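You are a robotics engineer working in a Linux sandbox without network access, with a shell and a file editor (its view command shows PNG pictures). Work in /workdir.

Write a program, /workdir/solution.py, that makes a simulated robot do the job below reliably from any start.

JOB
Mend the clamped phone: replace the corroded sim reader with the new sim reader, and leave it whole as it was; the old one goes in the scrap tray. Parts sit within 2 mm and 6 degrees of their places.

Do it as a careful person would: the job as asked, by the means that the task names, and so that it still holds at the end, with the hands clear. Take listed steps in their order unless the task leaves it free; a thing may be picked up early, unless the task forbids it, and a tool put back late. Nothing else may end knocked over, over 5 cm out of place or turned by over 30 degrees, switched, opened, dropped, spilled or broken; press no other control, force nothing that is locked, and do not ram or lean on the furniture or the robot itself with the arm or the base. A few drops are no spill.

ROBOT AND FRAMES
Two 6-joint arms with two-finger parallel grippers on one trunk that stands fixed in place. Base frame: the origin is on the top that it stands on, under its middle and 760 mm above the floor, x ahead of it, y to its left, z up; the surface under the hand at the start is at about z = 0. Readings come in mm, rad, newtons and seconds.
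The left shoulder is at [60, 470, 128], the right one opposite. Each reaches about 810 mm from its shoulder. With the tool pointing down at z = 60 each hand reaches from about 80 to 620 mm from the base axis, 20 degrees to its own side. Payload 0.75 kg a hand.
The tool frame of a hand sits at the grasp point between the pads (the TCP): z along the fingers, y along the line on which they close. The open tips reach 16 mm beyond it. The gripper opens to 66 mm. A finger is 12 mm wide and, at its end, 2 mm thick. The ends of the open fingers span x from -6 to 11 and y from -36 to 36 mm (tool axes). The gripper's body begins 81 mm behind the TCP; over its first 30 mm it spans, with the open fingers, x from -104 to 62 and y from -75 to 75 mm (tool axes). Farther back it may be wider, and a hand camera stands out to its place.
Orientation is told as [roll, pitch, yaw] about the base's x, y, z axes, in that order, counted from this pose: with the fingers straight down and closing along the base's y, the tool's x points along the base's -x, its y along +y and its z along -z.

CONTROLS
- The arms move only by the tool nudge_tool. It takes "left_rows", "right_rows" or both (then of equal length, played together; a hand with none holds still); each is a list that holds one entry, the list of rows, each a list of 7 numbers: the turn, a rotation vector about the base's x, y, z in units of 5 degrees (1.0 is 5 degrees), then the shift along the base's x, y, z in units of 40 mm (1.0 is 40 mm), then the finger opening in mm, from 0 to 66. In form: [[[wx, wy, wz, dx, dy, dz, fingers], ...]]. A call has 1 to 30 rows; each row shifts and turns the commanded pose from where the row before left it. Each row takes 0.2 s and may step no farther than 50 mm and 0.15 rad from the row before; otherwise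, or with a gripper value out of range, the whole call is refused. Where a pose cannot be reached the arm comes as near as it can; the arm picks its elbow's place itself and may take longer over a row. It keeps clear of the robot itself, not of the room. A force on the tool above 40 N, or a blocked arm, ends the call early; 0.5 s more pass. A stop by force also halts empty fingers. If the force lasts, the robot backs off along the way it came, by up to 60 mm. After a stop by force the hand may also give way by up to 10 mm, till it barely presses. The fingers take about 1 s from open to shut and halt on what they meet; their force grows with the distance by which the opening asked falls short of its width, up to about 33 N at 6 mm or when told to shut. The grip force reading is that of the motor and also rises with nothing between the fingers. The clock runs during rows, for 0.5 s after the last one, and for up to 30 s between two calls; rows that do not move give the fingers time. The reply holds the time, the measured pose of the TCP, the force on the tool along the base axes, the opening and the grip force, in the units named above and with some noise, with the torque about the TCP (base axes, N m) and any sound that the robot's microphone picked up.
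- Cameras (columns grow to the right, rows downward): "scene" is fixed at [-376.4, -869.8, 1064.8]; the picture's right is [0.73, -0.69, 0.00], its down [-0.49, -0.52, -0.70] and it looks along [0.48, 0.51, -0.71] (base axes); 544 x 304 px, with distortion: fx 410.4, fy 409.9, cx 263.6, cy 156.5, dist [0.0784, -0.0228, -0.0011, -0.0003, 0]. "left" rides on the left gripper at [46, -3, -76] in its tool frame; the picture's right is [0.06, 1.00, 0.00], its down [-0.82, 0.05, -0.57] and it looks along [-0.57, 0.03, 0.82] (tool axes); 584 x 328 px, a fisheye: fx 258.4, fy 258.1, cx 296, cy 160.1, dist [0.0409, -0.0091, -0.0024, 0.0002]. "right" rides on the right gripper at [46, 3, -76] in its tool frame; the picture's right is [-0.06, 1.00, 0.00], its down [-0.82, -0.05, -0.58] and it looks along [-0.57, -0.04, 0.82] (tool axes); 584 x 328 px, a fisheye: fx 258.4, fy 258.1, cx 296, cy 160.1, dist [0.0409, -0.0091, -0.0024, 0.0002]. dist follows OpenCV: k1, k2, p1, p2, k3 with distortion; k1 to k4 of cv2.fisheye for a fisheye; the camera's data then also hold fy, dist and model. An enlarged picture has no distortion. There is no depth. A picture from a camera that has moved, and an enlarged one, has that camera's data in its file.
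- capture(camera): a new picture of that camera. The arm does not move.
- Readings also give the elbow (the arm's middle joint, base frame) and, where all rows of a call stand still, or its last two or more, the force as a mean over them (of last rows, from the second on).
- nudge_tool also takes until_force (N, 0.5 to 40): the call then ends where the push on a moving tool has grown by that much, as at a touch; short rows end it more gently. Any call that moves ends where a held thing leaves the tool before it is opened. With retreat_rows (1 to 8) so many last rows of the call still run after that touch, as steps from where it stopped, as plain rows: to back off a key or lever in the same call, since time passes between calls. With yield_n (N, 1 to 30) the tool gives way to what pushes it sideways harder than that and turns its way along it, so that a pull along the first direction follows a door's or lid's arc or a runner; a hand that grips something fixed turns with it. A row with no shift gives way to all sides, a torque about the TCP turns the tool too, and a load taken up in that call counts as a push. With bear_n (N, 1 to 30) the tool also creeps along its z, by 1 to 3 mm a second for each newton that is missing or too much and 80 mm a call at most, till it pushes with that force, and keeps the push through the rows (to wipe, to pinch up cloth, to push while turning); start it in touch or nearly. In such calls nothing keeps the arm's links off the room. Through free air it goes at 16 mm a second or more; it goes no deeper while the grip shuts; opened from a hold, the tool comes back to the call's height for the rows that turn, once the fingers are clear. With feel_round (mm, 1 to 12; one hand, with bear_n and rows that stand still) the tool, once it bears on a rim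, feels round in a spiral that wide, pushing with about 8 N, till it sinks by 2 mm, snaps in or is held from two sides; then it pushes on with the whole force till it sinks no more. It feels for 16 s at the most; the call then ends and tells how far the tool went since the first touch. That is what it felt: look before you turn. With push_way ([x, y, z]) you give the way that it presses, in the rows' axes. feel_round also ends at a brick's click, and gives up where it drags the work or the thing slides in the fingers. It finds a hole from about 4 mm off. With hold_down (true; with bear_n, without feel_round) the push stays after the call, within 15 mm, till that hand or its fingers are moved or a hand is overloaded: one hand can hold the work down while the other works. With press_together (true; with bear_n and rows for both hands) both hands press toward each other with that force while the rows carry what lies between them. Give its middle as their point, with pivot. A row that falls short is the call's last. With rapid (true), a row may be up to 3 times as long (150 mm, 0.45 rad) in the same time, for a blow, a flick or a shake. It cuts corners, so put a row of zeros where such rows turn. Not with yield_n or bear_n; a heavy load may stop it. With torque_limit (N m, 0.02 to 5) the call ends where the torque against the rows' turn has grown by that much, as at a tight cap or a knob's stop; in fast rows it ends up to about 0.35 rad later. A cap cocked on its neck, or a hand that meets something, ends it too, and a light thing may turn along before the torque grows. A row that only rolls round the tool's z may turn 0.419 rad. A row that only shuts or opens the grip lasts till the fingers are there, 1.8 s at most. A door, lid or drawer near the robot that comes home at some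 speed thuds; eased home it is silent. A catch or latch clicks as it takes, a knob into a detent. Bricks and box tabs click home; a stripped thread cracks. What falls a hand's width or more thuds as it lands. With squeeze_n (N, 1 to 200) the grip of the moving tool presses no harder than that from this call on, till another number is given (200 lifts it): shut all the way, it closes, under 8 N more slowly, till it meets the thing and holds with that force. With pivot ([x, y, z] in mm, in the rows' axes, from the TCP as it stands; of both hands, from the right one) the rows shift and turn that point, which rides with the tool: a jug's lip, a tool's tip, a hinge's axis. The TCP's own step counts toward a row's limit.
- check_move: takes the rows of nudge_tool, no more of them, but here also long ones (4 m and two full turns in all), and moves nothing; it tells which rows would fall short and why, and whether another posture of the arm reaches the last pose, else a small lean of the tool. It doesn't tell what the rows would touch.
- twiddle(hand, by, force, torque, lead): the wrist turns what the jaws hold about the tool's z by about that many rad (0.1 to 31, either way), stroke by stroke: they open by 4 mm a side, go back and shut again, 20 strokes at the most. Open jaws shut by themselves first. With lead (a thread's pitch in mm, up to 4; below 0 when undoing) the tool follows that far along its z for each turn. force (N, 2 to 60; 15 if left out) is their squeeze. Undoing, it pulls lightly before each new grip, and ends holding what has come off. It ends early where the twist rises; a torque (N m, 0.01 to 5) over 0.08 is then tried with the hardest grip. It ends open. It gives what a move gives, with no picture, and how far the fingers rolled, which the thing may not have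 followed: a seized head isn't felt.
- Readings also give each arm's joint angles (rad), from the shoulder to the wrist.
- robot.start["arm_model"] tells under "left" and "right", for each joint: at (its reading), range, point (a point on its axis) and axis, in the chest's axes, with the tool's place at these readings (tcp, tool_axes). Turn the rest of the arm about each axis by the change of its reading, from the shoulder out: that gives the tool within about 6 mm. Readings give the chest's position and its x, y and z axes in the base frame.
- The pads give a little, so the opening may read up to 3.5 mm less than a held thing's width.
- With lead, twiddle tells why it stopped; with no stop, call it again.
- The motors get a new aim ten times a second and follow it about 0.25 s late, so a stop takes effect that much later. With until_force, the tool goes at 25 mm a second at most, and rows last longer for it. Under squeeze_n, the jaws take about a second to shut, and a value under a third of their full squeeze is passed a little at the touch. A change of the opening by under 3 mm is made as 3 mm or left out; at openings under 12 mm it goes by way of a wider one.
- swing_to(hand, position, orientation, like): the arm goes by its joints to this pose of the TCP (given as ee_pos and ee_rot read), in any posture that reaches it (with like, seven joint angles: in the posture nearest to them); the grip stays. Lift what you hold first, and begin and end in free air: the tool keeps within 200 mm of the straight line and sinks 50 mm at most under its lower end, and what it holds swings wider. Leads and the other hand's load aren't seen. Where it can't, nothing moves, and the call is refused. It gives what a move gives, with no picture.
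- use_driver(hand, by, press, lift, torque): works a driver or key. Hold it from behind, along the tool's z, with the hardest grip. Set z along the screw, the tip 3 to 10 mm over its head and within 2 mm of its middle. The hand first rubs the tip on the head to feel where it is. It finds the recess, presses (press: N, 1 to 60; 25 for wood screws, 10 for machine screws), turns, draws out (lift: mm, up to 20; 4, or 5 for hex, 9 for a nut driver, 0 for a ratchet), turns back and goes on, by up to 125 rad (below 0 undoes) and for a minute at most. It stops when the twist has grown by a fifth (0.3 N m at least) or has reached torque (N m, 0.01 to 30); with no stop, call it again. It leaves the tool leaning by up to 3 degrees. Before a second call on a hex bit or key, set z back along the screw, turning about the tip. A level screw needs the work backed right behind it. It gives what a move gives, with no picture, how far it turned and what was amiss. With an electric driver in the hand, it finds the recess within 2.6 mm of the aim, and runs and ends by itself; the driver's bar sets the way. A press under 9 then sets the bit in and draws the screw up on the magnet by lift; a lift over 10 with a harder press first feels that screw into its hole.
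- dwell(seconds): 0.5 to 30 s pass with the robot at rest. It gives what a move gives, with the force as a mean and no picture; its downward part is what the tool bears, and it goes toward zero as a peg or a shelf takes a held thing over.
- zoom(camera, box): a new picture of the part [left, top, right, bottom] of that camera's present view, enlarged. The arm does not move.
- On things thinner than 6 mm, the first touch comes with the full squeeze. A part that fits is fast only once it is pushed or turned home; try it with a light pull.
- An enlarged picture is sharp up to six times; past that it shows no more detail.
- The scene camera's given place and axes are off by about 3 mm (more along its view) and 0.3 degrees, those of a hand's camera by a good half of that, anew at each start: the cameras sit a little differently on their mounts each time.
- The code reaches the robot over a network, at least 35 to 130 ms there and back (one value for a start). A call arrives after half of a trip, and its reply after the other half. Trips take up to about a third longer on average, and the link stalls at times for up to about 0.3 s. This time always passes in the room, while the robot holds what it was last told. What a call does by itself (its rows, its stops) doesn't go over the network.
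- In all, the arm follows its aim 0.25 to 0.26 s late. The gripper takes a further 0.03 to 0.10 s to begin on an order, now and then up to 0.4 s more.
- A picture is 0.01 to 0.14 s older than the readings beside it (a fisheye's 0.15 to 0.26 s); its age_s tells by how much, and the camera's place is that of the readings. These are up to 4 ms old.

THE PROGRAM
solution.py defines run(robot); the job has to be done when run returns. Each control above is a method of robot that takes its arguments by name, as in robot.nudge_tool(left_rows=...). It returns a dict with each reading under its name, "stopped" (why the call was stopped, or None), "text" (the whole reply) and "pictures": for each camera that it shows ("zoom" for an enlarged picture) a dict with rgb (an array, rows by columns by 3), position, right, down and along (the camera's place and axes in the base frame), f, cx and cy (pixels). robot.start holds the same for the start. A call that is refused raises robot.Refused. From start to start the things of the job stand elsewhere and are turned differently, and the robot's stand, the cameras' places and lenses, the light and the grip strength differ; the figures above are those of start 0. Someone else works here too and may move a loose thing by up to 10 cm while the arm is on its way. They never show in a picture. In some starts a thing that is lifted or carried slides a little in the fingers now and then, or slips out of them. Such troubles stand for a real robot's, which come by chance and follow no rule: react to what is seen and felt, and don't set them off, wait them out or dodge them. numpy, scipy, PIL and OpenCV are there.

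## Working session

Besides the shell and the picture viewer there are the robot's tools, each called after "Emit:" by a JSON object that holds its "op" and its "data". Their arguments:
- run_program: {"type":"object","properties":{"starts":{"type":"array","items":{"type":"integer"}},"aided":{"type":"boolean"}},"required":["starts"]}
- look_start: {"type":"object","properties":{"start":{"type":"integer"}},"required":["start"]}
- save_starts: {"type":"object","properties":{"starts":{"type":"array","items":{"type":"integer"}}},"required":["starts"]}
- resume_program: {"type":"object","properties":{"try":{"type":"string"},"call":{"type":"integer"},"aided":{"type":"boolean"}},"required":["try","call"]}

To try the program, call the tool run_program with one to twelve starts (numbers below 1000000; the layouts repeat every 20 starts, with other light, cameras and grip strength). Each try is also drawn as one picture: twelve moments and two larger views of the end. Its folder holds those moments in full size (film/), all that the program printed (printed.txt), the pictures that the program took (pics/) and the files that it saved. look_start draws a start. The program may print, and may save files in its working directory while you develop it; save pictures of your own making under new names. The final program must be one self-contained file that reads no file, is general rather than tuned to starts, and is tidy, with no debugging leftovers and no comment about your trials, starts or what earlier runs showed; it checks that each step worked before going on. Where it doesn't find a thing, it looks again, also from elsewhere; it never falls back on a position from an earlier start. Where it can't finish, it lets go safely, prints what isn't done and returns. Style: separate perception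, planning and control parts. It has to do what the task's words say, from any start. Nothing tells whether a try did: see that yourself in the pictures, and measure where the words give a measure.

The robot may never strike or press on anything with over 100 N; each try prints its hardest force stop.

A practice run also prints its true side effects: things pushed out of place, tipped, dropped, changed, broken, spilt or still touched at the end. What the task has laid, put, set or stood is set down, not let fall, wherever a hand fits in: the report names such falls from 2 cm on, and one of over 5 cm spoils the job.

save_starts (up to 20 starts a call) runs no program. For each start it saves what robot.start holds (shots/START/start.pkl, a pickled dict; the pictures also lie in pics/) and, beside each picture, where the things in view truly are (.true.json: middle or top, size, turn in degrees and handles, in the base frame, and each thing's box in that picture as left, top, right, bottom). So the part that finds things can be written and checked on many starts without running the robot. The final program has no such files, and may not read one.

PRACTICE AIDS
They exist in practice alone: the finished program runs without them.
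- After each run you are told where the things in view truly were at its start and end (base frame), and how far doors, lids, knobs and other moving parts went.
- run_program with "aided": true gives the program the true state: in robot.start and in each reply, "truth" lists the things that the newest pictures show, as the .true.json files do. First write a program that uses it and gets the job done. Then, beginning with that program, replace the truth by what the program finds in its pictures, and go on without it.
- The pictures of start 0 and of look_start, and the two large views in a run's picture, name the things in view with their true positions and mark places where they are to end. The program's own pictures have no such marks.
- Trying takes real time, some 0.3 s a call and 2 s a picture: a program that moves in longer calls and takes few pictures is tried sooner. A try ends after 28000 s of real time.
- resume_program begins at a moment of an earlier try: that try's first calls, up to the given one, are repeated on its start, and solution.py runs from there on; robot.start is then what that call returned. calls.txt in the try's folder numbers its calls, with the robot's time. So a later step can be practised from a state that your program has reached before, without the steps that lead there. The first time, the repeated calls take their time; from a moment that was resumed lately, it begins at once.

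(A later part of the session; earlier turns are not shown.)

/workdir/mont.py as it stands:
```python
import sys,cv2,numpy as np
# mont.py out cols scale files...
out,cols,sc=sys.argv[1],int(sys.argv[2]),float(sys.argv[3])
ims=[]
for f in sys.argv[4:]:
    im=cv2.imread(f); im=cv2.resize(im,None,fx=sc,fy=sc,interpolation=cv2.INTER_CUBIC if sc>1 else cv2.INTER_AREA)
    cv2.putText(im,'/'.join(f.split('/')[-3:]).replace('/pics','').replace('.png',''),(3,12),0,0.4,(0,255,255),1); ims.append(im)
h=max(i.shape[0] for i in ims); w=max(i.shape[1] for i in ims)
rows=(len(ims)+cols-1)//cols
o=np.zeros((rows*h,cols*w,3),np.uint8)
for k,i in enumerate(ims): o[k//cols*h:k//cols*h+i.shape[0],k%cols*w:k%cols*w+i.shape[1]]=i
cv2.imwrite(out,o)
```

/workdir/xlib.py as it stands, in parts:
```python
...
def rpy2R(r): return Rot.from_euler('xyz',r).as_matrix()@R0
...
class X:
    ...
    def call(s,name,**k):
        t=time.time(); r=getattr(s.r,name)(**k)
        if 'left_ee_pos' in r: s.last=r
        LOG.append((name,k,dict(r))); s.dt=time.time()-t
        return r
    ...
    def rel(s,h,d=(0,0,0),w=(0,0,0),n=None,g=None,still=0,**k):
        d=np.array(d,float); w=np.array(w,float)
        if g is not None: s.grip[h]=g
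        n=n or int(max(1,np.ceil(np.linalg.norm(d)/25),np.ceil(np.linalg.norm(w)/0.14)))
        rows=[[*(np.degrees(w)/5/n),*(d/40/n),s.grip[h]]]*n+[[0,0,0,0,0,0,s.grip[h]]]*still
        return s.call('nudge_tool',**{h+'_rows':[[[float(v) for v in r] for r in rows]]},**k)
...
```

```bash
cd /workdir; ls runs/003_start1 runs/003_start1/pics; cut -c1-190 runs/003_start1/printed.txt | sed 's/\["right joints.*//' | head -70
```

```text
runs/003_start1:
calls.txt
film
film.png
log.pkl
pics
printed.txt
solution.py

runs/003_start1/pics:
000_left.json
000_left.png
000_right.json
000_right.png
000_scene.json
000_scene.png
008_right.json
008_right.png
start t=0.0 [ 321.6 -143.3  221.2] [-0.52  0.52  0.29] F [1.0, -0.8, -0.8] w 66.0 0.0 q [0.895, 0.213, 0.0, 1.318, 0.002, 1.625, 0.888]  []
zero t=0.8 [ 321.6 -143.3  221.2] [-0.52  0.52  0.29] F [0.6, 0.0, -0.3] w 66.0 0.1 q [0.895, 0.213, 0.0, 1.318, 0.002, 1.625, 0.888]  
dict_keys(['stopped', 'text', 'clock', 'left_ee_pos', 'left_ee_rot', 'left_contact_force', 'left_mean force', 'left_moment', 'left_gripper_width', 'left_finger_force', 'left_joint angles', '
clock: 0.8
left_ee_pos: [333.6, 113.7, 220.0]
left_ee_rot: [0.012, 0.011, -0.005]
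left_contact_force: [-1.0, -0.6, -0.4]
left_mean force: [0.09, -0.03, -0.18]
left_moment: [-0.05, -0.18, -0.02]
left_gripper_width: 66.0
left_finger_force: 0.0
left_joint angles: [0.915, 0.332, 0.0, 1.148, 0.002, 1.679, 0.909]
left_elbow: [154.0, 348.2, 392.3]
right_ee_pos: [321.6, -143.3, 221.2]
right_ee_rot: [-0.009, 0.009, 0.005]
right_contact_force: [0.6, 0.0, -0.3]
right_mean force: [0.11, 0.19, 0.37]
right_moment: [0.05, -0.06, 0.03]
right_gripper_width: 66.0
right_finger_force: 0.1
right_joint angles: [0.895, 0.213, 0.0, 1.318, 0.002, 1.625, 0.888]
right_elbow: [136.0, -374.9, 409.1]
right joints allow a turn about the tool's z of: [2.094, -3.84]
chest position: [-0.0, -0.0, 127.9]
chest axes: [[1.0, 0.0, 0.0], [0.0, 1.0, 0.0], [0.0, 0.0, 1.0]]
left away t=2.4 [335.  233.5 220.3] [ 0.86  1.2  -0.17] F [7.0, -6.4, 3.6] w 66.0 0.2 q [0.709, 0.03, 0.0, 1.562, 0.002, 1.578, 0.705]  ["left joints allow a turn about the tool's z of: [3.6
above t=5.4 [342.1   8.8 128.9] [ 1.26  0.11 89.78] F [-8.0, -14.9, -3.9] w 66.0 0.0 q [1.031, 0.829, 0.0, 0.604, 0.019, 1.724, -0.534]  
zero t=6.2 [342.5   9.7 129. ] [ 1.32  0.11 90.01] F [-9.5, -15.4, -3.6] w 66.0 0.0 q [1.031, 0.836, 0.0, 0.59, 0.019, 1.731, -0.538]  
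zero t=7.0 [342.5   9.7 129. ] [ 1.32  0.11 90.01] F [-8.2, -13.9, -4.3] w 66.0 0.2 q [1.031, 0.836, 0.0, 0.59, 0.019, 1.731, -0.538]  
dwell t=9.5 [342.5   9.8 129. ] [ 1.32  0.11 90.01] F [-6.8, -10.9, -3.3] w 66.0 0.0 q [1.031, 0.836, 0.0, 0.588, 0.019, 1.731, -0.538]  []
dict_keys(['stopped', 'text', 'taken', 'truth', 'pictures']) 3.206005811691284
step 0 1 t=10.6 [342.7  10.  128.8] [ 1.32  0.11 90.13] F [-10.0, -15.2, -5.0] w 66.0 0.1 q [1.031, 0.84, 0.0, 0.585, 0.019, 1.733, -0.539]  
step 0 1 t=11.3 [343.1  10.6 129.6] [ 1.32  0.11 90.18] F [-10.8, -15.3, -3.9] w 66.0 0.0 q [1.031, 0.85, 0.0, 0.56, 0.017, 1.745, -0.541]  
step 0 1 t=12.1 [344.9  10.8 129. ] [ 1.32  0.23 90.18] F [-10.7, -15.4, -3.7] w 66.0 0.1 q [1.03, 0.859, 0.0, 0.546, 0.017, 1.752, -0.543]  
step 0 1 t=12.9 [345.7  10.6 128.8] [ 1.32  0.11 90.18] F [-7.5, -11.8, -3.3] w 66.0 0.1 q [1.028, 0.859, 0.0, 0.546, 0.017, 1.752, -0.545]  
step 0 1 t=13.6 [347.5  10.4 128.7] [ 1.32  0.11 90.18] F [-9.9, -14.9, -3.7] w 66.0 0.0 q [1.025, 0.867, 0.0, 0.531, 0.017, 1.759, -0.546]  
step 0 1 t=14.4 [349.1  10.6 129.2] [ 1.32  0.23 90.18] F [-9.7, -15.4, -4.3] w 66.0 0.0 q [1.023, 0.88, 0.0, 0.504, 0.017, 1.772, -0.548]  
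step 0 -1 t=15.2 [348.9  10.2 125.5] [ 1.6   0.52 90.18] F [4.7, 9.0, 2.7] w 66.0 0.1 q [1.023, 0.883, 0.0, 0.511, 0.017, 1.77, -0.55]  
step 0 -1 t=15.9 [348.7   9.6 121.2] [ 1.78  0.92 90.18] F [8.1, 12.4, 2.6] w 66.0 0.0 q [1.023, 0.885, 0.0, 0.524, 0.017, 1.765, -0.55]  
step 0 -1 t=16.7 [347.9   8.1 113.7] [ 2.18  1.6  90.18] F [12.4, 20.0, 2.1] w 66.0 0.0 q [1.023, 0.883, 0.0, 0.552, 0.017, 1.751, -0.548]  
step 0 -1 t=17.4 [346.4   8.7 114.1] [ 2.06  1.49 90.13] F [13.3, 20.1, 2.3] w 66.0 0.2 q [1.026, 0.878, 0.0, 0.559, 0.017, 1.747, -0.546]  
step 0 -1 t=18.2 [345.5   8.4 114.3] [ 2.06  1.49 90.13] F [12.9, 20.7, 3.0] w 66.0 0.2 q [1.026, 0.874, 0.0, 0.567, 0.017, 1.744, -0.545]  
step 0 -1 t=19.0 [344.    8.8 114.4] [ 2.23  1.6  90.18] F [12.5, 20.5, 3.1] w 66.0 0.1 q [1.03, 0.869, 0.0, 0.576, 0.017, 1.74, -0.543]  
step 1 1 t=19.8 [343.4  10.3 119.7] [ 1.78  1.03 90.24] F [-3.4, -5.7, -3.6] w 66.0 0.1 q [1.031, 0.866, 0.0, 0.564, 0.017, 1.744, -0.539]  
step 1 1 t=20.8 [343.8  11.5 125.3] [ 1.49  0.52 90.13] F [-5.8, -10.9, -3.1] w 66.0 0.1 q [1.031, 0.864, 0.0, 0.548, 0.017, 1.751, -0.539]  
step 1 1 t=21.6 [343.3  13.  129.3] [ 1.32  0.23 90.18] F [-9.0, -16.0, -3.6] w 66.0 0.1 q [1.033, 0.869, 0.0, 0.527, 0.017, 1.761, -0.538]  
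step 1 1 t=22.3 [344.4  14.7 128.8] [ 1.32  0.23 90.18] F [-8.6, -14.7, -3.8] w 66.0 0.1 q [1.035, 0.888, 0.0, 0.489, 0.017, 1.778, -0.536]  
step 1 1 t=23.1 [343.9  16.5 128.5] [ 1.32  0.23 90.18] F [-9.0, -14.7, -4.2] w 66.0 0.0 q [1.037, 0.904, 0.0, 0.461, 0.017, 1.792, -0.534]  
step 1 1 t=24.1 [344.6  17.3 128.8] [ 1.2   0.11 90.07] F [-8.5, -13.8, -4.2] w 66.0 0.0 q [1.037, 0.915, 0.0, 0.442, 0.017, 1.801, -0.534]  
step 1 -1 t=24.8 [343.9  16.5 121.3] [ 1.72  0.92 90.13] F [6.9, 11.0, 2.7] w 66.0 0.0 q [1.037, 0.922, 0.0, 0.454, 0.017, 1.798, -0.534]  
step 1 -1 t=25.6 [343.3  15.3 113.7] [ 2.12  1.6  90.13] F [11.3, 19.6, 2.3] w 66.0 0.0 q [1.037, 0.92, 0.0, 0.482, 0.017, 1.784, -0.534]  
step 1 -1 t=26.3 [342.6  14.4 113.3] [ 2.12  1.6  90.13] F [11.5, 20.2, 1.6] w 66.0 0.0 q [1.037, 0.909, 0.0, 0.504, 0.017, 1.773, -0.534]  
step 1 -1 t=27.1 [341.7  13.1 114. ] [ 2.12  1.6  90.24] F [12.3, 21.1, 2.1] w 66.0 0.1 q [1.037, 0.895, 0.0, 0.527, 0.017, 1.763, -0.534]  
step 1 -1 t=27.9 [341.2  12.3 113.6] [ 2.12  1.6  90.24] F [11.8, 20.1, 2.7] w 66.0 0.0 q [1.037, 0.881, 0.0, 0.555, 0.017, 1.749, -0.534]  
step 1 -1 t=28.6 [340.4  10.8 114.2] [ 2.12  1.6  90.3 ] F [12.3, 21.6, 2.9] w 66.0 0.0 q [1.037, 0.867, 0.0, 0.578, 0.017, 1.738, -0.538]  
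step 2 1 t=29.4 [340.5  10.5 114.3] [ 2.12  1.6  90.3 ] F [8.5, 16.4, 0.7] w 66.0 0.1 q [1.037, 0.866, 0.0, 0.583, 0.017, 1.737, -0.538]  
step 2 1 t=30.3 [340.6   9.9 118.2] [ 2.01  1.43 90.3 ] F [-0.7, -1.2, -5.0] w 66.0 0.0 q [1.035, 0.862, 0.0, 0.574, 0.017, 1.744, -0.538]  
step 2 1 t=31.0 [340.9  10.  121.5] [ 1.89  1.2  90.3 ] F [-1.5, -3.5, -3.2] w 66.0 0.0 q [1.035, 0.862, 0.0, 0.565, 0.017, 1.751, -0.538]  
step 2 1 t=31.8 [341.5  10.8 129.9] [ 1.49  0.57 90.3 ] F [-6.4, -10.4, -4.2] w 66.0 0.0 q [1.035, 0.859, 0.0, 0.541, 0.017, 1.765, -0.538]  
step 2 1 t=32.6 [341.6  10.8 130. ] [ 1.49  0.57 90.18] F [1.2, 3.1, -0.1] w 66.0 0.1 q [1.035, 0.86, 0.0, 0.539, 0.017, 1.765, -0.538]  
step 2 1 t=33.4 [341.4  10.3 134.4] [ 1.49  0.46 90.18] F [-7.1, -10.8, -3.9] w 66.0 0.0 q [1.035, 0.857, 0.0, 0.531, 0.017, 1.775, -0.538]  
step 2 -1 t=34.2 [341.5  10.2 136.2] [ 1.43  0.29 90.18] F [-7.1, -12.2, -2.9] w 66.0 0.0 q [1.035, 0.857, 0.0, 0.524, 0.017, 1.778, -0.538]  
step 2 -1 t=34.9 [341.3  10.2 128.6] [ 1.72  0.8  90.18] F [7.2, 11.5, 3.0] w 66.0 0.0 q [1.035, 0.862, 0.0, 0.543, 0.017, 1.766, -0.538]  
step 2 -1 t=35.7 [341.4  10.3 128.3] [ 1.72  0.8  90.18] F [5.6, 8.8, 3.1] w 66.0 0.0 q [1.035, 0.86, 0.0, 0.545, 0.017, 1.765, -0.538]  
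step 2 -1 t=36.5 [341.6  10.9 126.2] [ 1.6   0.8  90.18] F [6.4, 10.1, 2.9] w 66.0 0.1 q [1.035, 0.862, 0.0, 0.55, 0.017, 1.758, -0.538]  
step 2 -1 t=37.3 [341.4  10.  117.4] [ 2.01  1.38 90.18] F [10.7, 17.7, 2.8] w 66.0 0.1 q [1.035, 0.864, 0.0, 0.576, 0.017, 1.742, -0.538]  
step 2 -1 t=38.0 [341.4  10.  115.1] [ 2.12  1.49 90.18] F [12.2, 18.8, 2.6] w 66.0 0.0 q [1.035, 0.864, 0.0, 0.583, 0.017, 1.737, -0.538]  
```

```bash
cd /workdir; python3 mont.py pics/a.png 2 1.4 runs/003_start1/pics/008_right.png runs/003_start1/film/11*.png; cat runs/003_start1/pics/008_right.json; python3 -c "
import cv2; print(cv2.imread('runs/003_start1/film.png').shape)"
```

```text
{"position": [341.1, -36.4, 205.3], "right": [-0.998, 0.0608, 0.0216], "down": [0.0622, 0.8176, 0.5723], "along": [0.0171, 0.5725, -0.8197], "f": 258.4, "cx": 296.0, "cy": 160.1, "fy": 258.1, "dist": [0.0409, -0.0091, -0.0024, 0.0002], "model": "fisheye", "age_s": 0.196}(1000, 1280, 3)
```

View /workdir/pics/a.png

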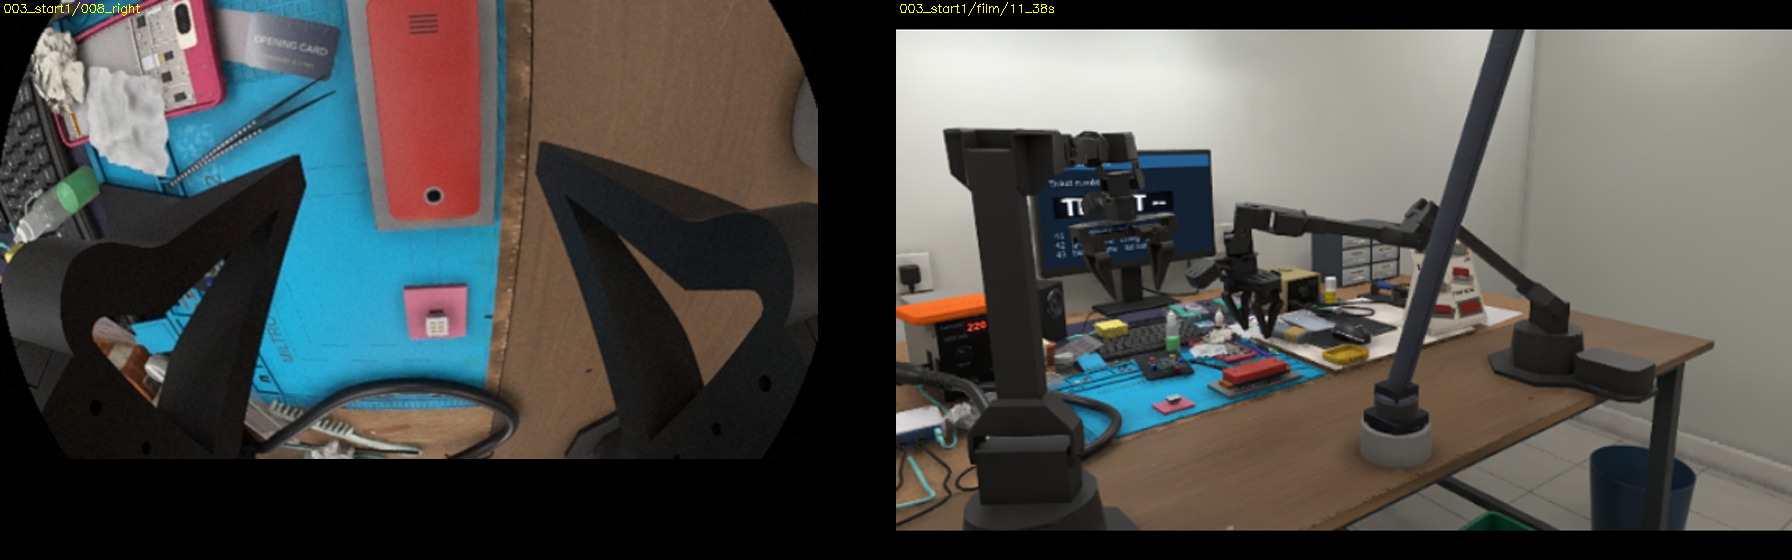

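```bash
cd /workdir; cat > kin.py <<'EOF'
import numpy as np
from scipy.spatial.transform import Rotation as Rot
DOWN = np.diag([-1.0, 1.0, -1.0])
def rot(v): return Rot.from_rotvec(v).as_matrix()
def rotvec(R): return Rot.from_matrix(R).as_rotvec()
def pose(R=None,p=(0,0,0)):
    T=np.eye(4)
    if R is not None: T[:3,:3]=R
    T[:3,3]=p; return T
def inv(T): return pose(T[:3,:3].T,-T[:3,:3].T@T[:3,3])
class Chain:
    USED=[0,1,3,4,5,6]
    def __init__(s,start,side):
        m=start['arm_model'][side]
        A=np.array(start['chest axes']).T; c=np.array(start['chest position'])
        s.q0=np.array(m['at'])[s.USED]
        s.range=np.array(m['range'])[s.USED]
        s.points=np.array(m['point'])[s.USED]@A.T+c
        ax=np.array(m['axis'])[s.USED]@A.T; s.axes=ax/np.linalg.norm(ax,axis=1)[:,None]
        s.home=pose(Rot.from_matrix(A@np.array(m['tool_axes']).T).as_matrix(),A@m['tcp']+c)
    def fk(s,q,jac=False):
        T=np.eye(4); P=[];A=[]
        for a,p,d in zip(s.axes,s.points,q-s.q0):
            P.append(T[:3,:3]@p+T[:3,3]);A.append(T[:3,:3]@a)
            R=rot(a*d); T=T@pose(R,p-R@p)
        T=T@s.home
        if not jac: return T
        P=np.array(P);A=np.array(A)
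        return T,np.vstack([np.cross(A,T[:3,3]-P).T,A.T])
    def ik(s,G,q):
        q=np.array(q,float)
        W=np.array([1,1,1,200,200,200.])
        for i in range(60):
            T,J=s.fk(q,True)
            e=np.r_[G[:3,3]-T[:3,3],rotvec(G[:3,:3]@T[:3,:3].T)]*W
            if np.linalg.norm(e)<1e-3: break
            J=J*W[:,None]
            d=np.linalg.solve(J.T@J+np.eye(6)*1.0,J.T@e)
            q+=d*min(1,0.3/np.abs(d).max())
        return q
def read_pose(r,h): return pose(Rot.from_euler('xyz',r[h+'_ee_rot']).as_matrix()@DOWN,r[h+'_ee_pos'])
def read_q(r,h): return np.array(r[h+'_joint angles'])[Chain.USED]
EOF
cat > an1.py <<'EOF'
from kin import *
import pickle
np.set_printoptions(precision=1,suppress=True,linewidth=200)
st=pickle.load(open('shots/1/start.pkl','rb')); L=pickle.load(open('runs/003_start1/log.pkl','rb'))
h='right'; ch=Chain(st,h)
C=read_pose(st,h); C[:3,:3]=DOWN
for name,k,r in L:
    if h+'_ee_pos' not in r: continue
    for row in k.get(h+'_rows',[[]])[0]:
        C=pose(rot(np.radians(5)*np.array(row[:3]))@C[:3,:3],C[:3,3]+40*np.array(row[3:6]))
    T=read_pose(r,h); qr=read_q(r,h); q=ch.ik(T,qr); qc=ch.ik(C,q)
    _,J=ch.fk(q,True)
    w=np.r_[np.array(r[h+'_contact_force'])*1e-3,r[h+'_moment']]
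    print((q-qr)*1e3,'u',(qc-q)*1e3,'tau',np.round(J.T@w,2)*10)
EOF
python3 an1.py
```

```text
[-0.3 -0.8 -0.2 -0.1 -0.3  0.9] u [  0.6  -9.1  12.7  -1.3 -16.3   5.6] tau [-1.7  0.8 -0.6 -1.1 -1.5 -0.3]
[-1.   0.1 -1.1  1.5  1.   0.2] u [  1.4 -10.   13.7  -2.9 -17.5   6.3] tau [-1.7 -3.3 -4.8 -1.3 -1.9  0.1]
[ 0.9 -0.3 -1.7 -1.3  0.1  0.7] u [  1.3 -15.   24.1  -4.6 -26.8   1.7] tau [-3.8 18.9 35.5 -1.  31.   0. ]
[ 0.9  2.  -5.4 -0.5  2.2  0.9] u [  1.4 -24.3  41.8  -5.5 -35.9   5.5] tau [ 2.  17.2 36.   1.2 33.3  0. ]
[ 0.9  2.  -5.4 -0.5  2.2  0.9] u [  1.4 -24.3  41.8  -5.5 -35.9   5.5] tau [-0.2 20.7 34.7  0.7 29.1  0.2]
[ 0.9  2.7 -4.8 -0.5  2.8  1. ] u [  1.3 -25.   43.2  -5.5 -36.5   5.4] tau [ 1.8 15.6 27.   1.3 22.9 -0.1]
[ 0.8  0.9 -5.2 -0.5  2.1 -0.1] u [ -0.9 -21.1  35.3  -5.4 -32.5   5.2] tau [ 4.8 24.7 39.8  2.  33.1  0.1]
[ 0.8 -1.7  3.   1.5 -0.5  1. ] u [ -3.1 -22.4  40.4  -5.4 -36.4   3.9] tau [ 8.4 18.6 37.   3.2 34.3  0.1]
[-0.4  1.7 -4.5  0.5  3.3  0.9] u [ -3.2 -28.4  49.8  -4.4 -41.5   3.8] tau [ 7.5 17.5 35.8  2.9 34.3  0. ]
[-0.2  0.4 -1.4  1.5 -0.2  1.2] u [ -3.7 -20.5  34.2  -5.4 -32.1   3.3] tau [ 2.1 16.7 29.   1.5 26.2  0.1]
[-0.1 -0.4  0.3  1.5 -1.  -0.6] u [ -3.1 -20.7  34.5  -5.3 -32.2   3.9] tau [ 4.9 17.8 34.5  2.1 32.8 -0.3]
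[ 0.   1.2 -2.3  0.4  2.7 -0.4] u [ -3.5 -28.2  50.6  -4.3 -42.5   3.4] tau [ 2.4 21.2 36.   1.1 33.5 -0.4]
[-0.6  0.7 -1.5  2.1  1.2  1.2] u [ -0.6 -37.9  56.3  -5.9 -45.4   6. ] tau [  3.4 -12.6 -20.    2.4 -17.4   0. ]
[-0.5  0.2 -2.5  0.9  0.4  1.1] u [  1.6 -46.2  57.3  -4.8 -45.7   8.3] tau [ -2.8 -12.5 -26.8  -0.5 -26.4  -0.1]
[-0.6  1.4 -3.4  0.6  1.9 -1.1] u [  3.9 -52.   42.7  -4.4 -39.1  10.7] tau [ -1.6 -12.4 -40.6  -0.2 -44.1  -0. ]
[-0.5 -0.7  1.6  0.  -1.8  0.7] u [  3.2 -51.4  42.8  -3.9 -37.1   9.2] tau [ -6.  -12.8 -41.8  -1.1 -44.5  -0.1]
[ 0.6 -2.9  4.8  0.1 -3.8  0.7] u [  4.4 -51.4  43.3  -4.  -37.6  10.4] tau [ -2.1 -16.9 -44.9  -0.1 -45.3  -0.4]
[-1.3  4.1 -8.3  1.7  5.5  0.2] u [  4.6 -59.5  58.7  -5.6 -48.2  11.2] tau [ -1.8 -17.9 -44.9   0.2 -45.    0.2]
[ 0.6 -0.2 -0.6  0.1  0.4 -2.3] u [  3.1 -42.   43.9  -4.  -38.2  11.2] tau [ 0.4 17.7 18.   0.4 10.1 -0.3]
[ 0.9  2.2 -4.3  0.5  2.4  0.2] u [  4.1 -31.6  43.5  -4.4 -37.8  10.2] tau [-2.8 14.7 24.8 -0.4 21.6 -0.3]
[ 1.   2.7 -7.4  0.6  5.2  0.5] u [  3.4 -25.9  46.4  -4.5 -40.6  10.3] tau [-1.9 17.  34.4 -0.5 33.7 -0.1]
[-1.1  4.3 -7.2  0.7  5.3 -1.3] u [  4.9 -34.7  61.7  -4.5 -47.2  11.7] tau [ 0.1 18.3 32.1 -0.1 30.9 -0.3]
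[-0.7  2.9 -6.4  0.7  3.8 -0.7] u [  3.8 -36.7  64.8  -4.6 -48.3  10.6] tau [ 2.  20.9 33.2  0.7 31.7 -0.1]
[-0.8 -0.9 -2.3  0.1 -0.2  1.1] u [  5.3 -30.2  53.7  -3.9 -40.9  10.2] tau [ 2.4 21.2 31.7  0.8 29.9 -0.4]
[-0.7  1.  -5.6  0.7  1.9  0.5] u [  3.8 -52.7  71.   -4.5 -52.4   9.4] tau [ -2.  -13.3 -23.2  -0.6 -23.   -0.2]
[-0.8  2.7 -7.1  0.5  3.5  0.2] u [  2.6 -65.1  68.6  -4.4 -51.3   8.1] tau [  1.2 -13.6 -37.5   0.7 -42.4  -0.4]
[-0.6  0.3 -1.9  0.4  0.7  0.2] u [  1.  -63.6  63.9  -4.3 -48.2   6.6] tau [  1.5  -9.8 -37.3   0.9 -43.7  -0. ]
[-0.3 -0.7  1.6  0.3 -0.7 -1.7] u [ -0.6 -59.8  58.6  -4.2 -46.7   7.1] tau [  0.  -12.2 -41.1   0.9 -45.6   0. ]
[-0.3  3.7 -6.7  0.3  3.2 -1.9] u [ -2.1 -60.8  58.9  -4.2 -45.9   5.7] tau [ -0.4 -15.7 -41.9   0.3 -43.5   0.1]
[-0.4  3.  -3.8  0.2  3.   0.8] u [ -3.3 -56.4  52.2  -4.1 -43.7   5.6] tau [  1.5 -16.5 -45.5   1.1 -46.3  -0. ]
[-0.8  2.3 -5.9  0.2  2.8  0.4] u [ -2.9 -53.1  41.3  -4.1 -36.    6.1] tau [  5.   -5.7 -31.2   2.5 -36.1   0.2]
[ 0.5  0.5  1.  -0.   0.1 -0.3] u [ -2.3 -45.5  35.1  -3.9 -33.9   6.8] tau [-0.2 24.9 13.7  0.4 -0.6  0.1]
[ 0.  -1.2  2.   0.3 -1.6 -0.7] u [ -1.8 -42.1  34.8  -4.2 -32.5   7.3] tau [-2.7 15.3 12.5 -1.   4.6  0. ]
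[-0.  -0.7  2.1  0.  -2.3 -0.7] u [ -1.7 -37.7  50.   -3.9 -39.1   7.4] tau [ 1.5 20.1 27.4  0.5 21.2 -0.1]
[-0.2 -1.1  2.7  0.1 -1.4  1.2] u [ -1.5 -36.2  42.5  -4.  -33.1   5.6] tau [ 2.9 -1.3 -6.5  1.5 -8.5  0.1]
[-0.7  1.  -2.7  1.2  1.   1.1] u [ -1.  -33.2  46.7  -5.  -38.5   5.8] tau [ 3.2 17.7 26.8  1.3 22.4  0.4]
[-1.2 -2.   4.   1.9 -1.7  0.7] u [ -0.5 -32.3  56.2  -5.7 -45.8   6.1] tau [-0.1 13.7 27.5  0.  26.9 -0.2]
[-0.8 -1.4  0.2  1.5 -0.2  0.9] u [ -1.  -40.   49.9  -5.4 -42.1   5.8] tau [ -2.1 -13.7 -26.1  -0.2 -24.   -0. ]
[-0.8  1.4 -2.3  1.5  0.5  0.8] u [ -0.9 -42.7  59.1  -5.4 -48.6   5.8] tau [ -1.7 -14.3 -21.7  -0.  -17.7  -0.3]
[ 0.   0.1 -1.5 -0.3 -0.   1.3] u [ -1.7 -45.2  61.7  -3.6 -47.7   5.3] tau [ -2.2 -13.3 -23.5  -0.  -20.7  -0.1]
[-0.8  0.3 -1.8  0.5  0.2  0.4] u [ -0.9 -49.1  44.2  -4.5 -38.5   6. ] tau [ -1.5 -15.1 -38.5  -0.3 -38.4   0.1]
[-1.   2.5 -5.   1.2  2.1  0.3] u [ -0.7 -52.8  48.4  -5.2 -41.8   6.1] tau [ -5.4 -14.6 -41.   -1.4 -41.8  -0.1]
```

```bash
cd /workdir; cat > an1.py <<'EOF'
from kin import *
import pickle
np.set_printoptions(precision=1,suppress=True,linewidth=200)
st=pickle.load(open('shots/1/start.pkl','rb')); L=pickle.load(open('runs/003_start1/log.pkl','rb'))
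h='right'; ch=Chain(st,h)
C=read_pose(st,h)
for name,k,r in L:
    if h+'_ee_pos' not in r: continue
    for row in k.get(h+'_rows',[[]])[0]:
        C=pose(rot(np.radians(5)*np.array(row[:3]))@C[:3,:3],C[:3,3]+40*np.array(row[3:6]))
    T=read_pose(r,h); qr=read_q(r,h); qc=ch.ik(C,qr)
    Tq=ch.fk(qr)
    print('qc',qc*1e3,'u',(qc-qr)*1e3,'fk err',Tq[:3,3]-T[:3,3],'c-m',C[:3,3]-T[:3,3])
EOF
python3 an1.py | cut -c1-170
```

```text
qc [ 894.7  212.2 1317.8    1.9 1624.7  888.9] u [-0.3 -0.8 -0.2 -0.1 -0.3  0.9] fk err [-0.1  0.1 -0.4] c-m [0. 0. 0.]
qc [ 894.7  212.2 1317.8    1.9 1624.7  888.9] u [-0.3 -0.8 -0.2 -0.1 -0.3  0.9] fk err [-0.1  0.1 -0.3] c-m [0.  0.  0.1]
qc [1037.7  818.6  617.1    0.6 1704.8 -533.8] u [  6.7 -10.4  13.1 -18.4 -19.2   0.2] fk err [ 0.1 -0.3 -0.7] c-m [0.9 1.2 1.2]
qc [1037.7  818.6  617.1    0.6 1704.8 -533.8] u [  6.7 -17.4  27.1 -18.4 -26.2   4.2] fk err [ 0.1 -0.5 -0.5] c-m [0.5 0.3 1.1]
qc [1037.7  818.6  617.1    0.6 1704.8 -533.8] u [  6.7 -17.4  27.1 -18.4 -26.2   4.2] fk err [ 0.1 -0.5 -0.5] c-m [0.5 0.3 1.1]
qc [1037.7  818.6  617.1    0.6 1704.8 -533.8] u [  6.7 -17.4  29.1 -18.4 -26.2   4.2] fk err [ 0.3 -0.4  0.1] c-m [0.5 0.2 1.1]
qc [1035.4  824.7  605.6    0.6 1710.2 -536.1] u [  4.4 -15.3  20.6 -18.4 -22.8   2.9] fk err [ 0.1 -0.5 -1.1] c-m [1.8 0.  1.3]
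qc [1033.1  831.   593.7    0.6 1715.7 -538.5] u [  2.1 -19.   33.7 -16.4 -29.3   2.5] fk err [ 0.8 -0.1 -0.1] c-m [ 2.9 -0.6  0.5]
qc [1030.8  837.6  581.4    0.6 1721.5 -540.7] u [  0.8 -21.4  35.4 -16.4 -30.5   2.3] fk err [-0.1  0.1 -0.4] c-m [ 2.6 -0.8  1.1]
qc [1028.5  844.3  568.7    0.6 1727.5 -543. ] u [  0.5 -14.7  22.7 -16.4 -24.5   2. ] fk err [ 0.  -0.3 -0.2] c-m [ 3.3 -0.6  1.3]
qc [1026.2  851.3  555.4    0.6 1733.7 -545.3] u [  1.2 -15.7  24.4 -16.4 -25.3   0.7] fk err [ 0.1 -0.3 -0.1] c-m [ 3.  -0.4  1.4]
qc [1023.9  858.6  541.7    0.6 1740.3 -547.6] u [  0.9 -21.4  37.7 -16.4 -31.7   0.4] fk err [0.2 0.1 0. ] c-m [ 2.9 -0.6  0.9]
qc [1026.2  851.3  555.5    0.6 1733.7 -545.3] u [  3.2 -31.7  44.5 -16.4 -36.3   4.7] fk err [ 0.1 -0.  -0. ] c-m [ 1.6 -0.2  4.6]
qc [1028.5  844.3  568.7    0.6 1727.5 -543. ] u [  5.5 -40.7  44.7 -16.4 -37.5   7. ] fk err [-0.2 -0.2 -0.6] c-m [0.3 0.4 8.9]
qc [1030.8  837.6  581.4    0.6 1721.5 -540.7] u [  7.8 -45.4  29.4 -16.4 -29.5   7.3] fk err [-0.2 -0.  -0.2] c-m [-0.4  1.9 16.4]
qc [1033.1  831.1  593.7    0.6 1715.7 -538.5] u [  7.1 -46.9  34.7 -16.4 -31.3   7.5] fk err [-0.3  0.   0.1] c-m [-0.4  1.3 16. ]
qc [1035.4  824.7  605.6    0.6 1710.2 -536.1] u [  9.4 -49.3  38.6 -16.4 -33.8   8.9] fk err [ 0.3 -0.2 -0.2] c-m [-1.   1.6 15.8]
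qc [1037.7  818.6  617.1    0.6 1704.8 -533.8] u [  7.7 -50.4  41.1 -16.4 -35.2   9.2] fk err [-0.4  0.  -0.2] c-m [-1.   1.2 15.7]
qc [1039.1  829.1  597.4    0.6 1714.  -532.5] u [  8.1 -36.9  33.4 -16.4 -30.    6.5] fk err [ 0.3 -0.2 -0.3] c-m [-0.4  1.2 10.4]
qc [1040.4  840.   576.8    0.6 1723.7 -531.1] u [  9.4 -24.   28.8 -16.4 -27.3   7.9] fk err [ 0.4 -0.4 -0.1] c-m [-0.8  1.5  4.8]
qc [1041.8  851.6  554.9    0.6 1734.  -529.7] u [  8.8 -17.4  27.9 -16.4 -27.    8.3] fk err [ 0.6 -0.4 -0.7] c-m [-0.3  1.5  0.8]
qc [1043.1  863.8  531.7    0.6 1745.  -528.4] u [  8.1 -24.2  42.7 -16.4 -33.    7.6] fk err [-0.4  0.3  0.3] c-m [-1.4  1.3  1.3]
qc [1044.5  877.   506.6    0.6 1756.9 -527. ] u [  7.5 -27.   45.6 -16.4 -35.1   7. ] fk err [-0.3  0.  -0.2] c-m [-0.9  1.   1.6]
qc [1045.8  891.2  479.4    0.6 1769.9 -525.7] u [  8.8 -23.8  37.4 -16.4 -31.1   8.3] fk err [-0.6 -0.1 -1.2] c-m [-1.6  1.7  1.3]
qc [1044.5  877.   506.6    0.6 1756.9 -527. ] u [  7.5 -45.   52.6 -16.4 -41.1   7. ] fk err [-0.4 -0.2 -1.1] c-m [-0.9  1.   8.8]
qc [1043.1  863.8  531.6    0.6 1745.  -528.4] u [  6.1 -56.2  49.6 -16.4 -39.    5.6] fk err [-0.5 -0.1 -0.5] c-m [-0.3  0.7 16.4]
qc [1041.8  851.6  554.9    0.6 1734.  -529.7] u [  4.8 -57.4  50.9 -16.4 -39.    4.3] fk err [-0.3 -0.  -0.4] c-m [ 0.4  0.1 16.8]
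qc [1040.4  840.   576.8    0.6 1723.7 -531.1] u [  3.4 -55.   49.8 -16.4 -39.3   2.9] fk err [-0.1  0.1  0.1] c-m [ 1.3 -0.1 16.1]
qc [1039.1  829.1  597.4    0.6 1714.  -532.5] u [  2.1 -51.9  42.4 -16.4 -35.    1.5] fk err [-0.3 -0.3  0.1] c-m [ 1.8 -0.8 16.5]
qc [1037.7  818.6  617.1    0.6 1704.8 -533.8] u [  0.7 -48.4  39.1 -16.4 -33.2   4.2] fk err [-0.2  0.1  0.6] c-m [ 2.6 -0.8 15.9]
qc [1037.7  820.3  608.9    0.6 1711.3 -533.8] u [  0.7 -45.7  25.9 -16.4 -25.7   4.2] fk err [-0.6 -0.1 -0.4] c-m [ 2.5 -0.5 17.3]
qc [1037.7  822.1  600.5    0.6 1717.9 -533.8] u [  2.7 -39.9  26.5 -16.4 -26.1   4.2] fk err [0.4 0.  0.6] c-m [ 2.4  0.1 14.9]
qc [1037.7  823.9  591.9    0.6 1724.7 -533.8] u [  2.7 -38.1  26.9 -16.4 -26.3   4.2] fk err [ 0.1 -0.1 -0.1] c-m [ 2.1  0.  13.1]
qc [1037.7  826.   583.     0.6 1731.5 -533.8] u [  2.7 -33.   42.  -16.4 -33.5   4.2] fk err [-0.1 -0.1  0.2] c-m [ 1.5 -0.8  6.2]
qc [1037.7  828.1  573.9    0.6 1738.5 -533.8] u [  2.7 -31.9  34.9 -16.4 -26.5   4.2] fk err [-0.   0.1  0.2] c-m [ 1.4 -0.8  7.6]
qc [1037.7  830.4  564.4    0.6 1745.6 -533.8] u [  2.7 -26.6  33.4 -16.4 -29.4   4.2] fk err [-0.2 -0.1 -0.2] c-m [ 1.6 -0.3  4.7]
qc [1037.7  828.1  573.9    0.6 1738.5 -533.8] u [  2.7 -28.9  49.9 -16.4 -39.5   4.2] fk err [-0.1  0.4  0.1] c-m [ 1.5 -0.2  1.4]
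qc [1037.7  826.   583.     0.6 1731.5 -533.8] u [  2.7 -36.   40.  -16.4 -34.5   4.2] fk err [-0.1  0.1 -0.7] c-m [ 1.7 -0.2  7.5]
qc [1037.7  823.9  591.9    0.6 1724.7 -533.8] u [  2.7 -36.1  46.9 -16.4 -40.3   4.2] fk err [-0.3 -0.1  0.1] c-m [ 1.6 -0.3  6.3]
qc [1037.7  822.1  600.5    0.6 1717.9 -533.8] u [  2.7 -39.9  50.5 -16.4 -40.1   4.2] fk err [-0.2 -0.2 -0.4] c-m [ 1.4 -0.9  6.9]
qc [1037.7  820.3  608.9    0.6 1711.3 -533.8] u [  2.7 -43.7  32.9 -16.4 -30.7   4.2] fk err [-0.4 -0.  -0.4] c-m [ 1.6  0.  14.2]
qc [1037.7  818.6  617.1    0.6 1704.8 -533.8] u [  2.7 -45.4  34.1 -16.4 -32.2   4.2] fk err [-0.5 -0.1 -0.1] c-m [ 1.6  0.  15. ]
```

```bash
cd /workdir; cat kin.py xlib.py > solution.py; cat >> solution.py <<'EOF'
def run(robot):
    x=X(robot); h='right'; ch=Chain(robot.start,h)
    C=read_pose(robot.start,h); C[:3,:3]=DOWN
    def cmd(G,n=None,**k):
        nonlocal C
        r=x.rel(h,G[:3,3]-C[:3,3],rotvec(G[:3,:3]@C[:3,:3].T),n=n,**k); C=G.copy(); return r
    r=x.call('check_move',right_rows=[[[0,0,0,20,0,0,66]]]); print(r['text'])
    r=x.call('check_move',right_rows=[[[0,0,0,0.1,0,0,66]]]); print(r['text'])
    x.rel('left',(0,120,0))
    cmd(pose(rpy2R([0,0,np.pi/2]),(293,-10,110)))
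    q=ch.ik(C,read_q(x.last,h))
    out=[]
    for j,step,n in [(0,.002,8),(1,.003,16),(2,.003,12),(3,.003,8),(4,.004,10),(5,.003,8)]:
        for sg in (1,-1):
            for i in range(n):
                q[j]+=sg*step
                r=cmd(ch.fk(q)); out.append((j,q.copy(),read_q(r,h),read_pose(r,h),r[h+'_contact_force'],r[h+'_moment']))
    pickle.dump(out,open('out.pkl','wb'))
EOF
```

```text
(no output)
```

Emit:
{"op": "run_program", "data": {"starts": [0]}}

```text
start 0: the program ran to its end; ended at 102 s after 128 calls; force stops 0; side effects: none; picture: runs/004_start0/film.png
truly, at the start (base frame, mm): clamped keypad phone middle [293.0, 10.0, 19.0], turned -90.0 degrees; new sim reader middle [295.0, 170.0, 18.0], turned -90.0 degrees; battery cover middle [293.0, 10.0, 32.0], turned -90.0 degrees; scrap tray top [278.0, -187.0, 17.0], turned -97.0 degrees; scrap tray middle [278.0, -187.0, 21.0], turned -97.0 degrees; opening card middle [380.0, -34.0, 4.0], turned -20.0 degrees; glue remover middle [454.0, -174.0, 28.0], turned 9.0 degrees; toothbrush middle [446.0, -91.0, 12.0], turned -4.0 degrees; precision screwdriver middle [440.0, -108.0, 12.0], turned -3.0 degrees; right mouse button middle [380.0, -263.0, 37.0], slid to -0.0 (shut 0.0, open 1.0); scroll wheel middle [379.0, -276.0, 41.0], turned to 0.0 degrees (shut 0.0, open 360.0); computer mouse middle [355.0, -277.0, 32.0], turned 4.0 degrees; left mouse button middle [382.0, -289.0, 37.0], slid to -0.0 (shut 0.0, open 1.0); slim screwdriver middle [486.0, -129.0, 4.0], turned 0.0 degrees; spare part pad middle [295.0, 170.0, 10.0], turned -90.0 degrees; tweezer leg middle [413.0, 24.0, 7.0], turned to -0.0 degrees (shut 0.0, open 5.0)
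truly, at the end (base frame, mm): clamped keypad phone middle [293.0, 10.0, 19.0], turned -90.0 degrees; new sim reader middle [295.0, 170.0, 18.0], turned -90.0 degrees; battery cover middle [293.0, 10.0, 32.0], turned -90.0 degrees; scrap tray top [278.0, -187.0, 17.0], turned -97.0 degrees; opening card middle [380.0, -34.0, 4.0], turned -20.0 degrees; tiny screw middle [350.0, -109.0, 4.0], turned -80.0 degrees; tweezer leg middle [413.0, 24.0, 7.0], turned to -0.0 degrees (shut 0.0, open 5.0); tweezers middle [409.0, 18.0, 7.0], turned -159.0 degrees; tiny screw middle [391.0, -104.0, 4.0], turned -30.0 degrees; tiny screw middle [388.0, -111.0, 4.0], turned 20.0 degrees; silicone work mat middle [400.0, 100.0, 4.0], turned -90.0 degrees; scrap tray middle [278.0, -187.0, 21.0], turned -97.0 degrees; toothbrush middle [446.0, -91.0, 12.0], turned -4.0 degrees; magnet pin middle [422.0, 97.0, 16.0], turned -86.0 degrees; precision screwdriver middle [440.0, -108.0, 12.0], turned -3.0 degrees; magnet pin middle [459.0, 71.0, 16.0], turned -86.0 degrees
truly, parts that move: right mouse button slides from 0 (shut) to 1 (open) mm: -0 at the start, -0 to -0 on the way, -0 at the end; scroll wheel turns from 0 (shut) to 360 (open) degrees: 0 at the start, 0 to 0 on the way, 0 at the end; left mouse button slides from 0 (shut) to 1 (open) mm: -0 at the start, -0 to -0 on the way, -0 at the end; tweezer leg turns from 0 (shut) to 5 (open) degrees: -0 at the start, -0 to -0 on the way, -0 at the end
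right hand would fall short: row 1 (row 1: the arm is stretched; short by 690.0 mm and 0.0 rad; no clear posture reaches the last pose from here)
every row is in reach
```

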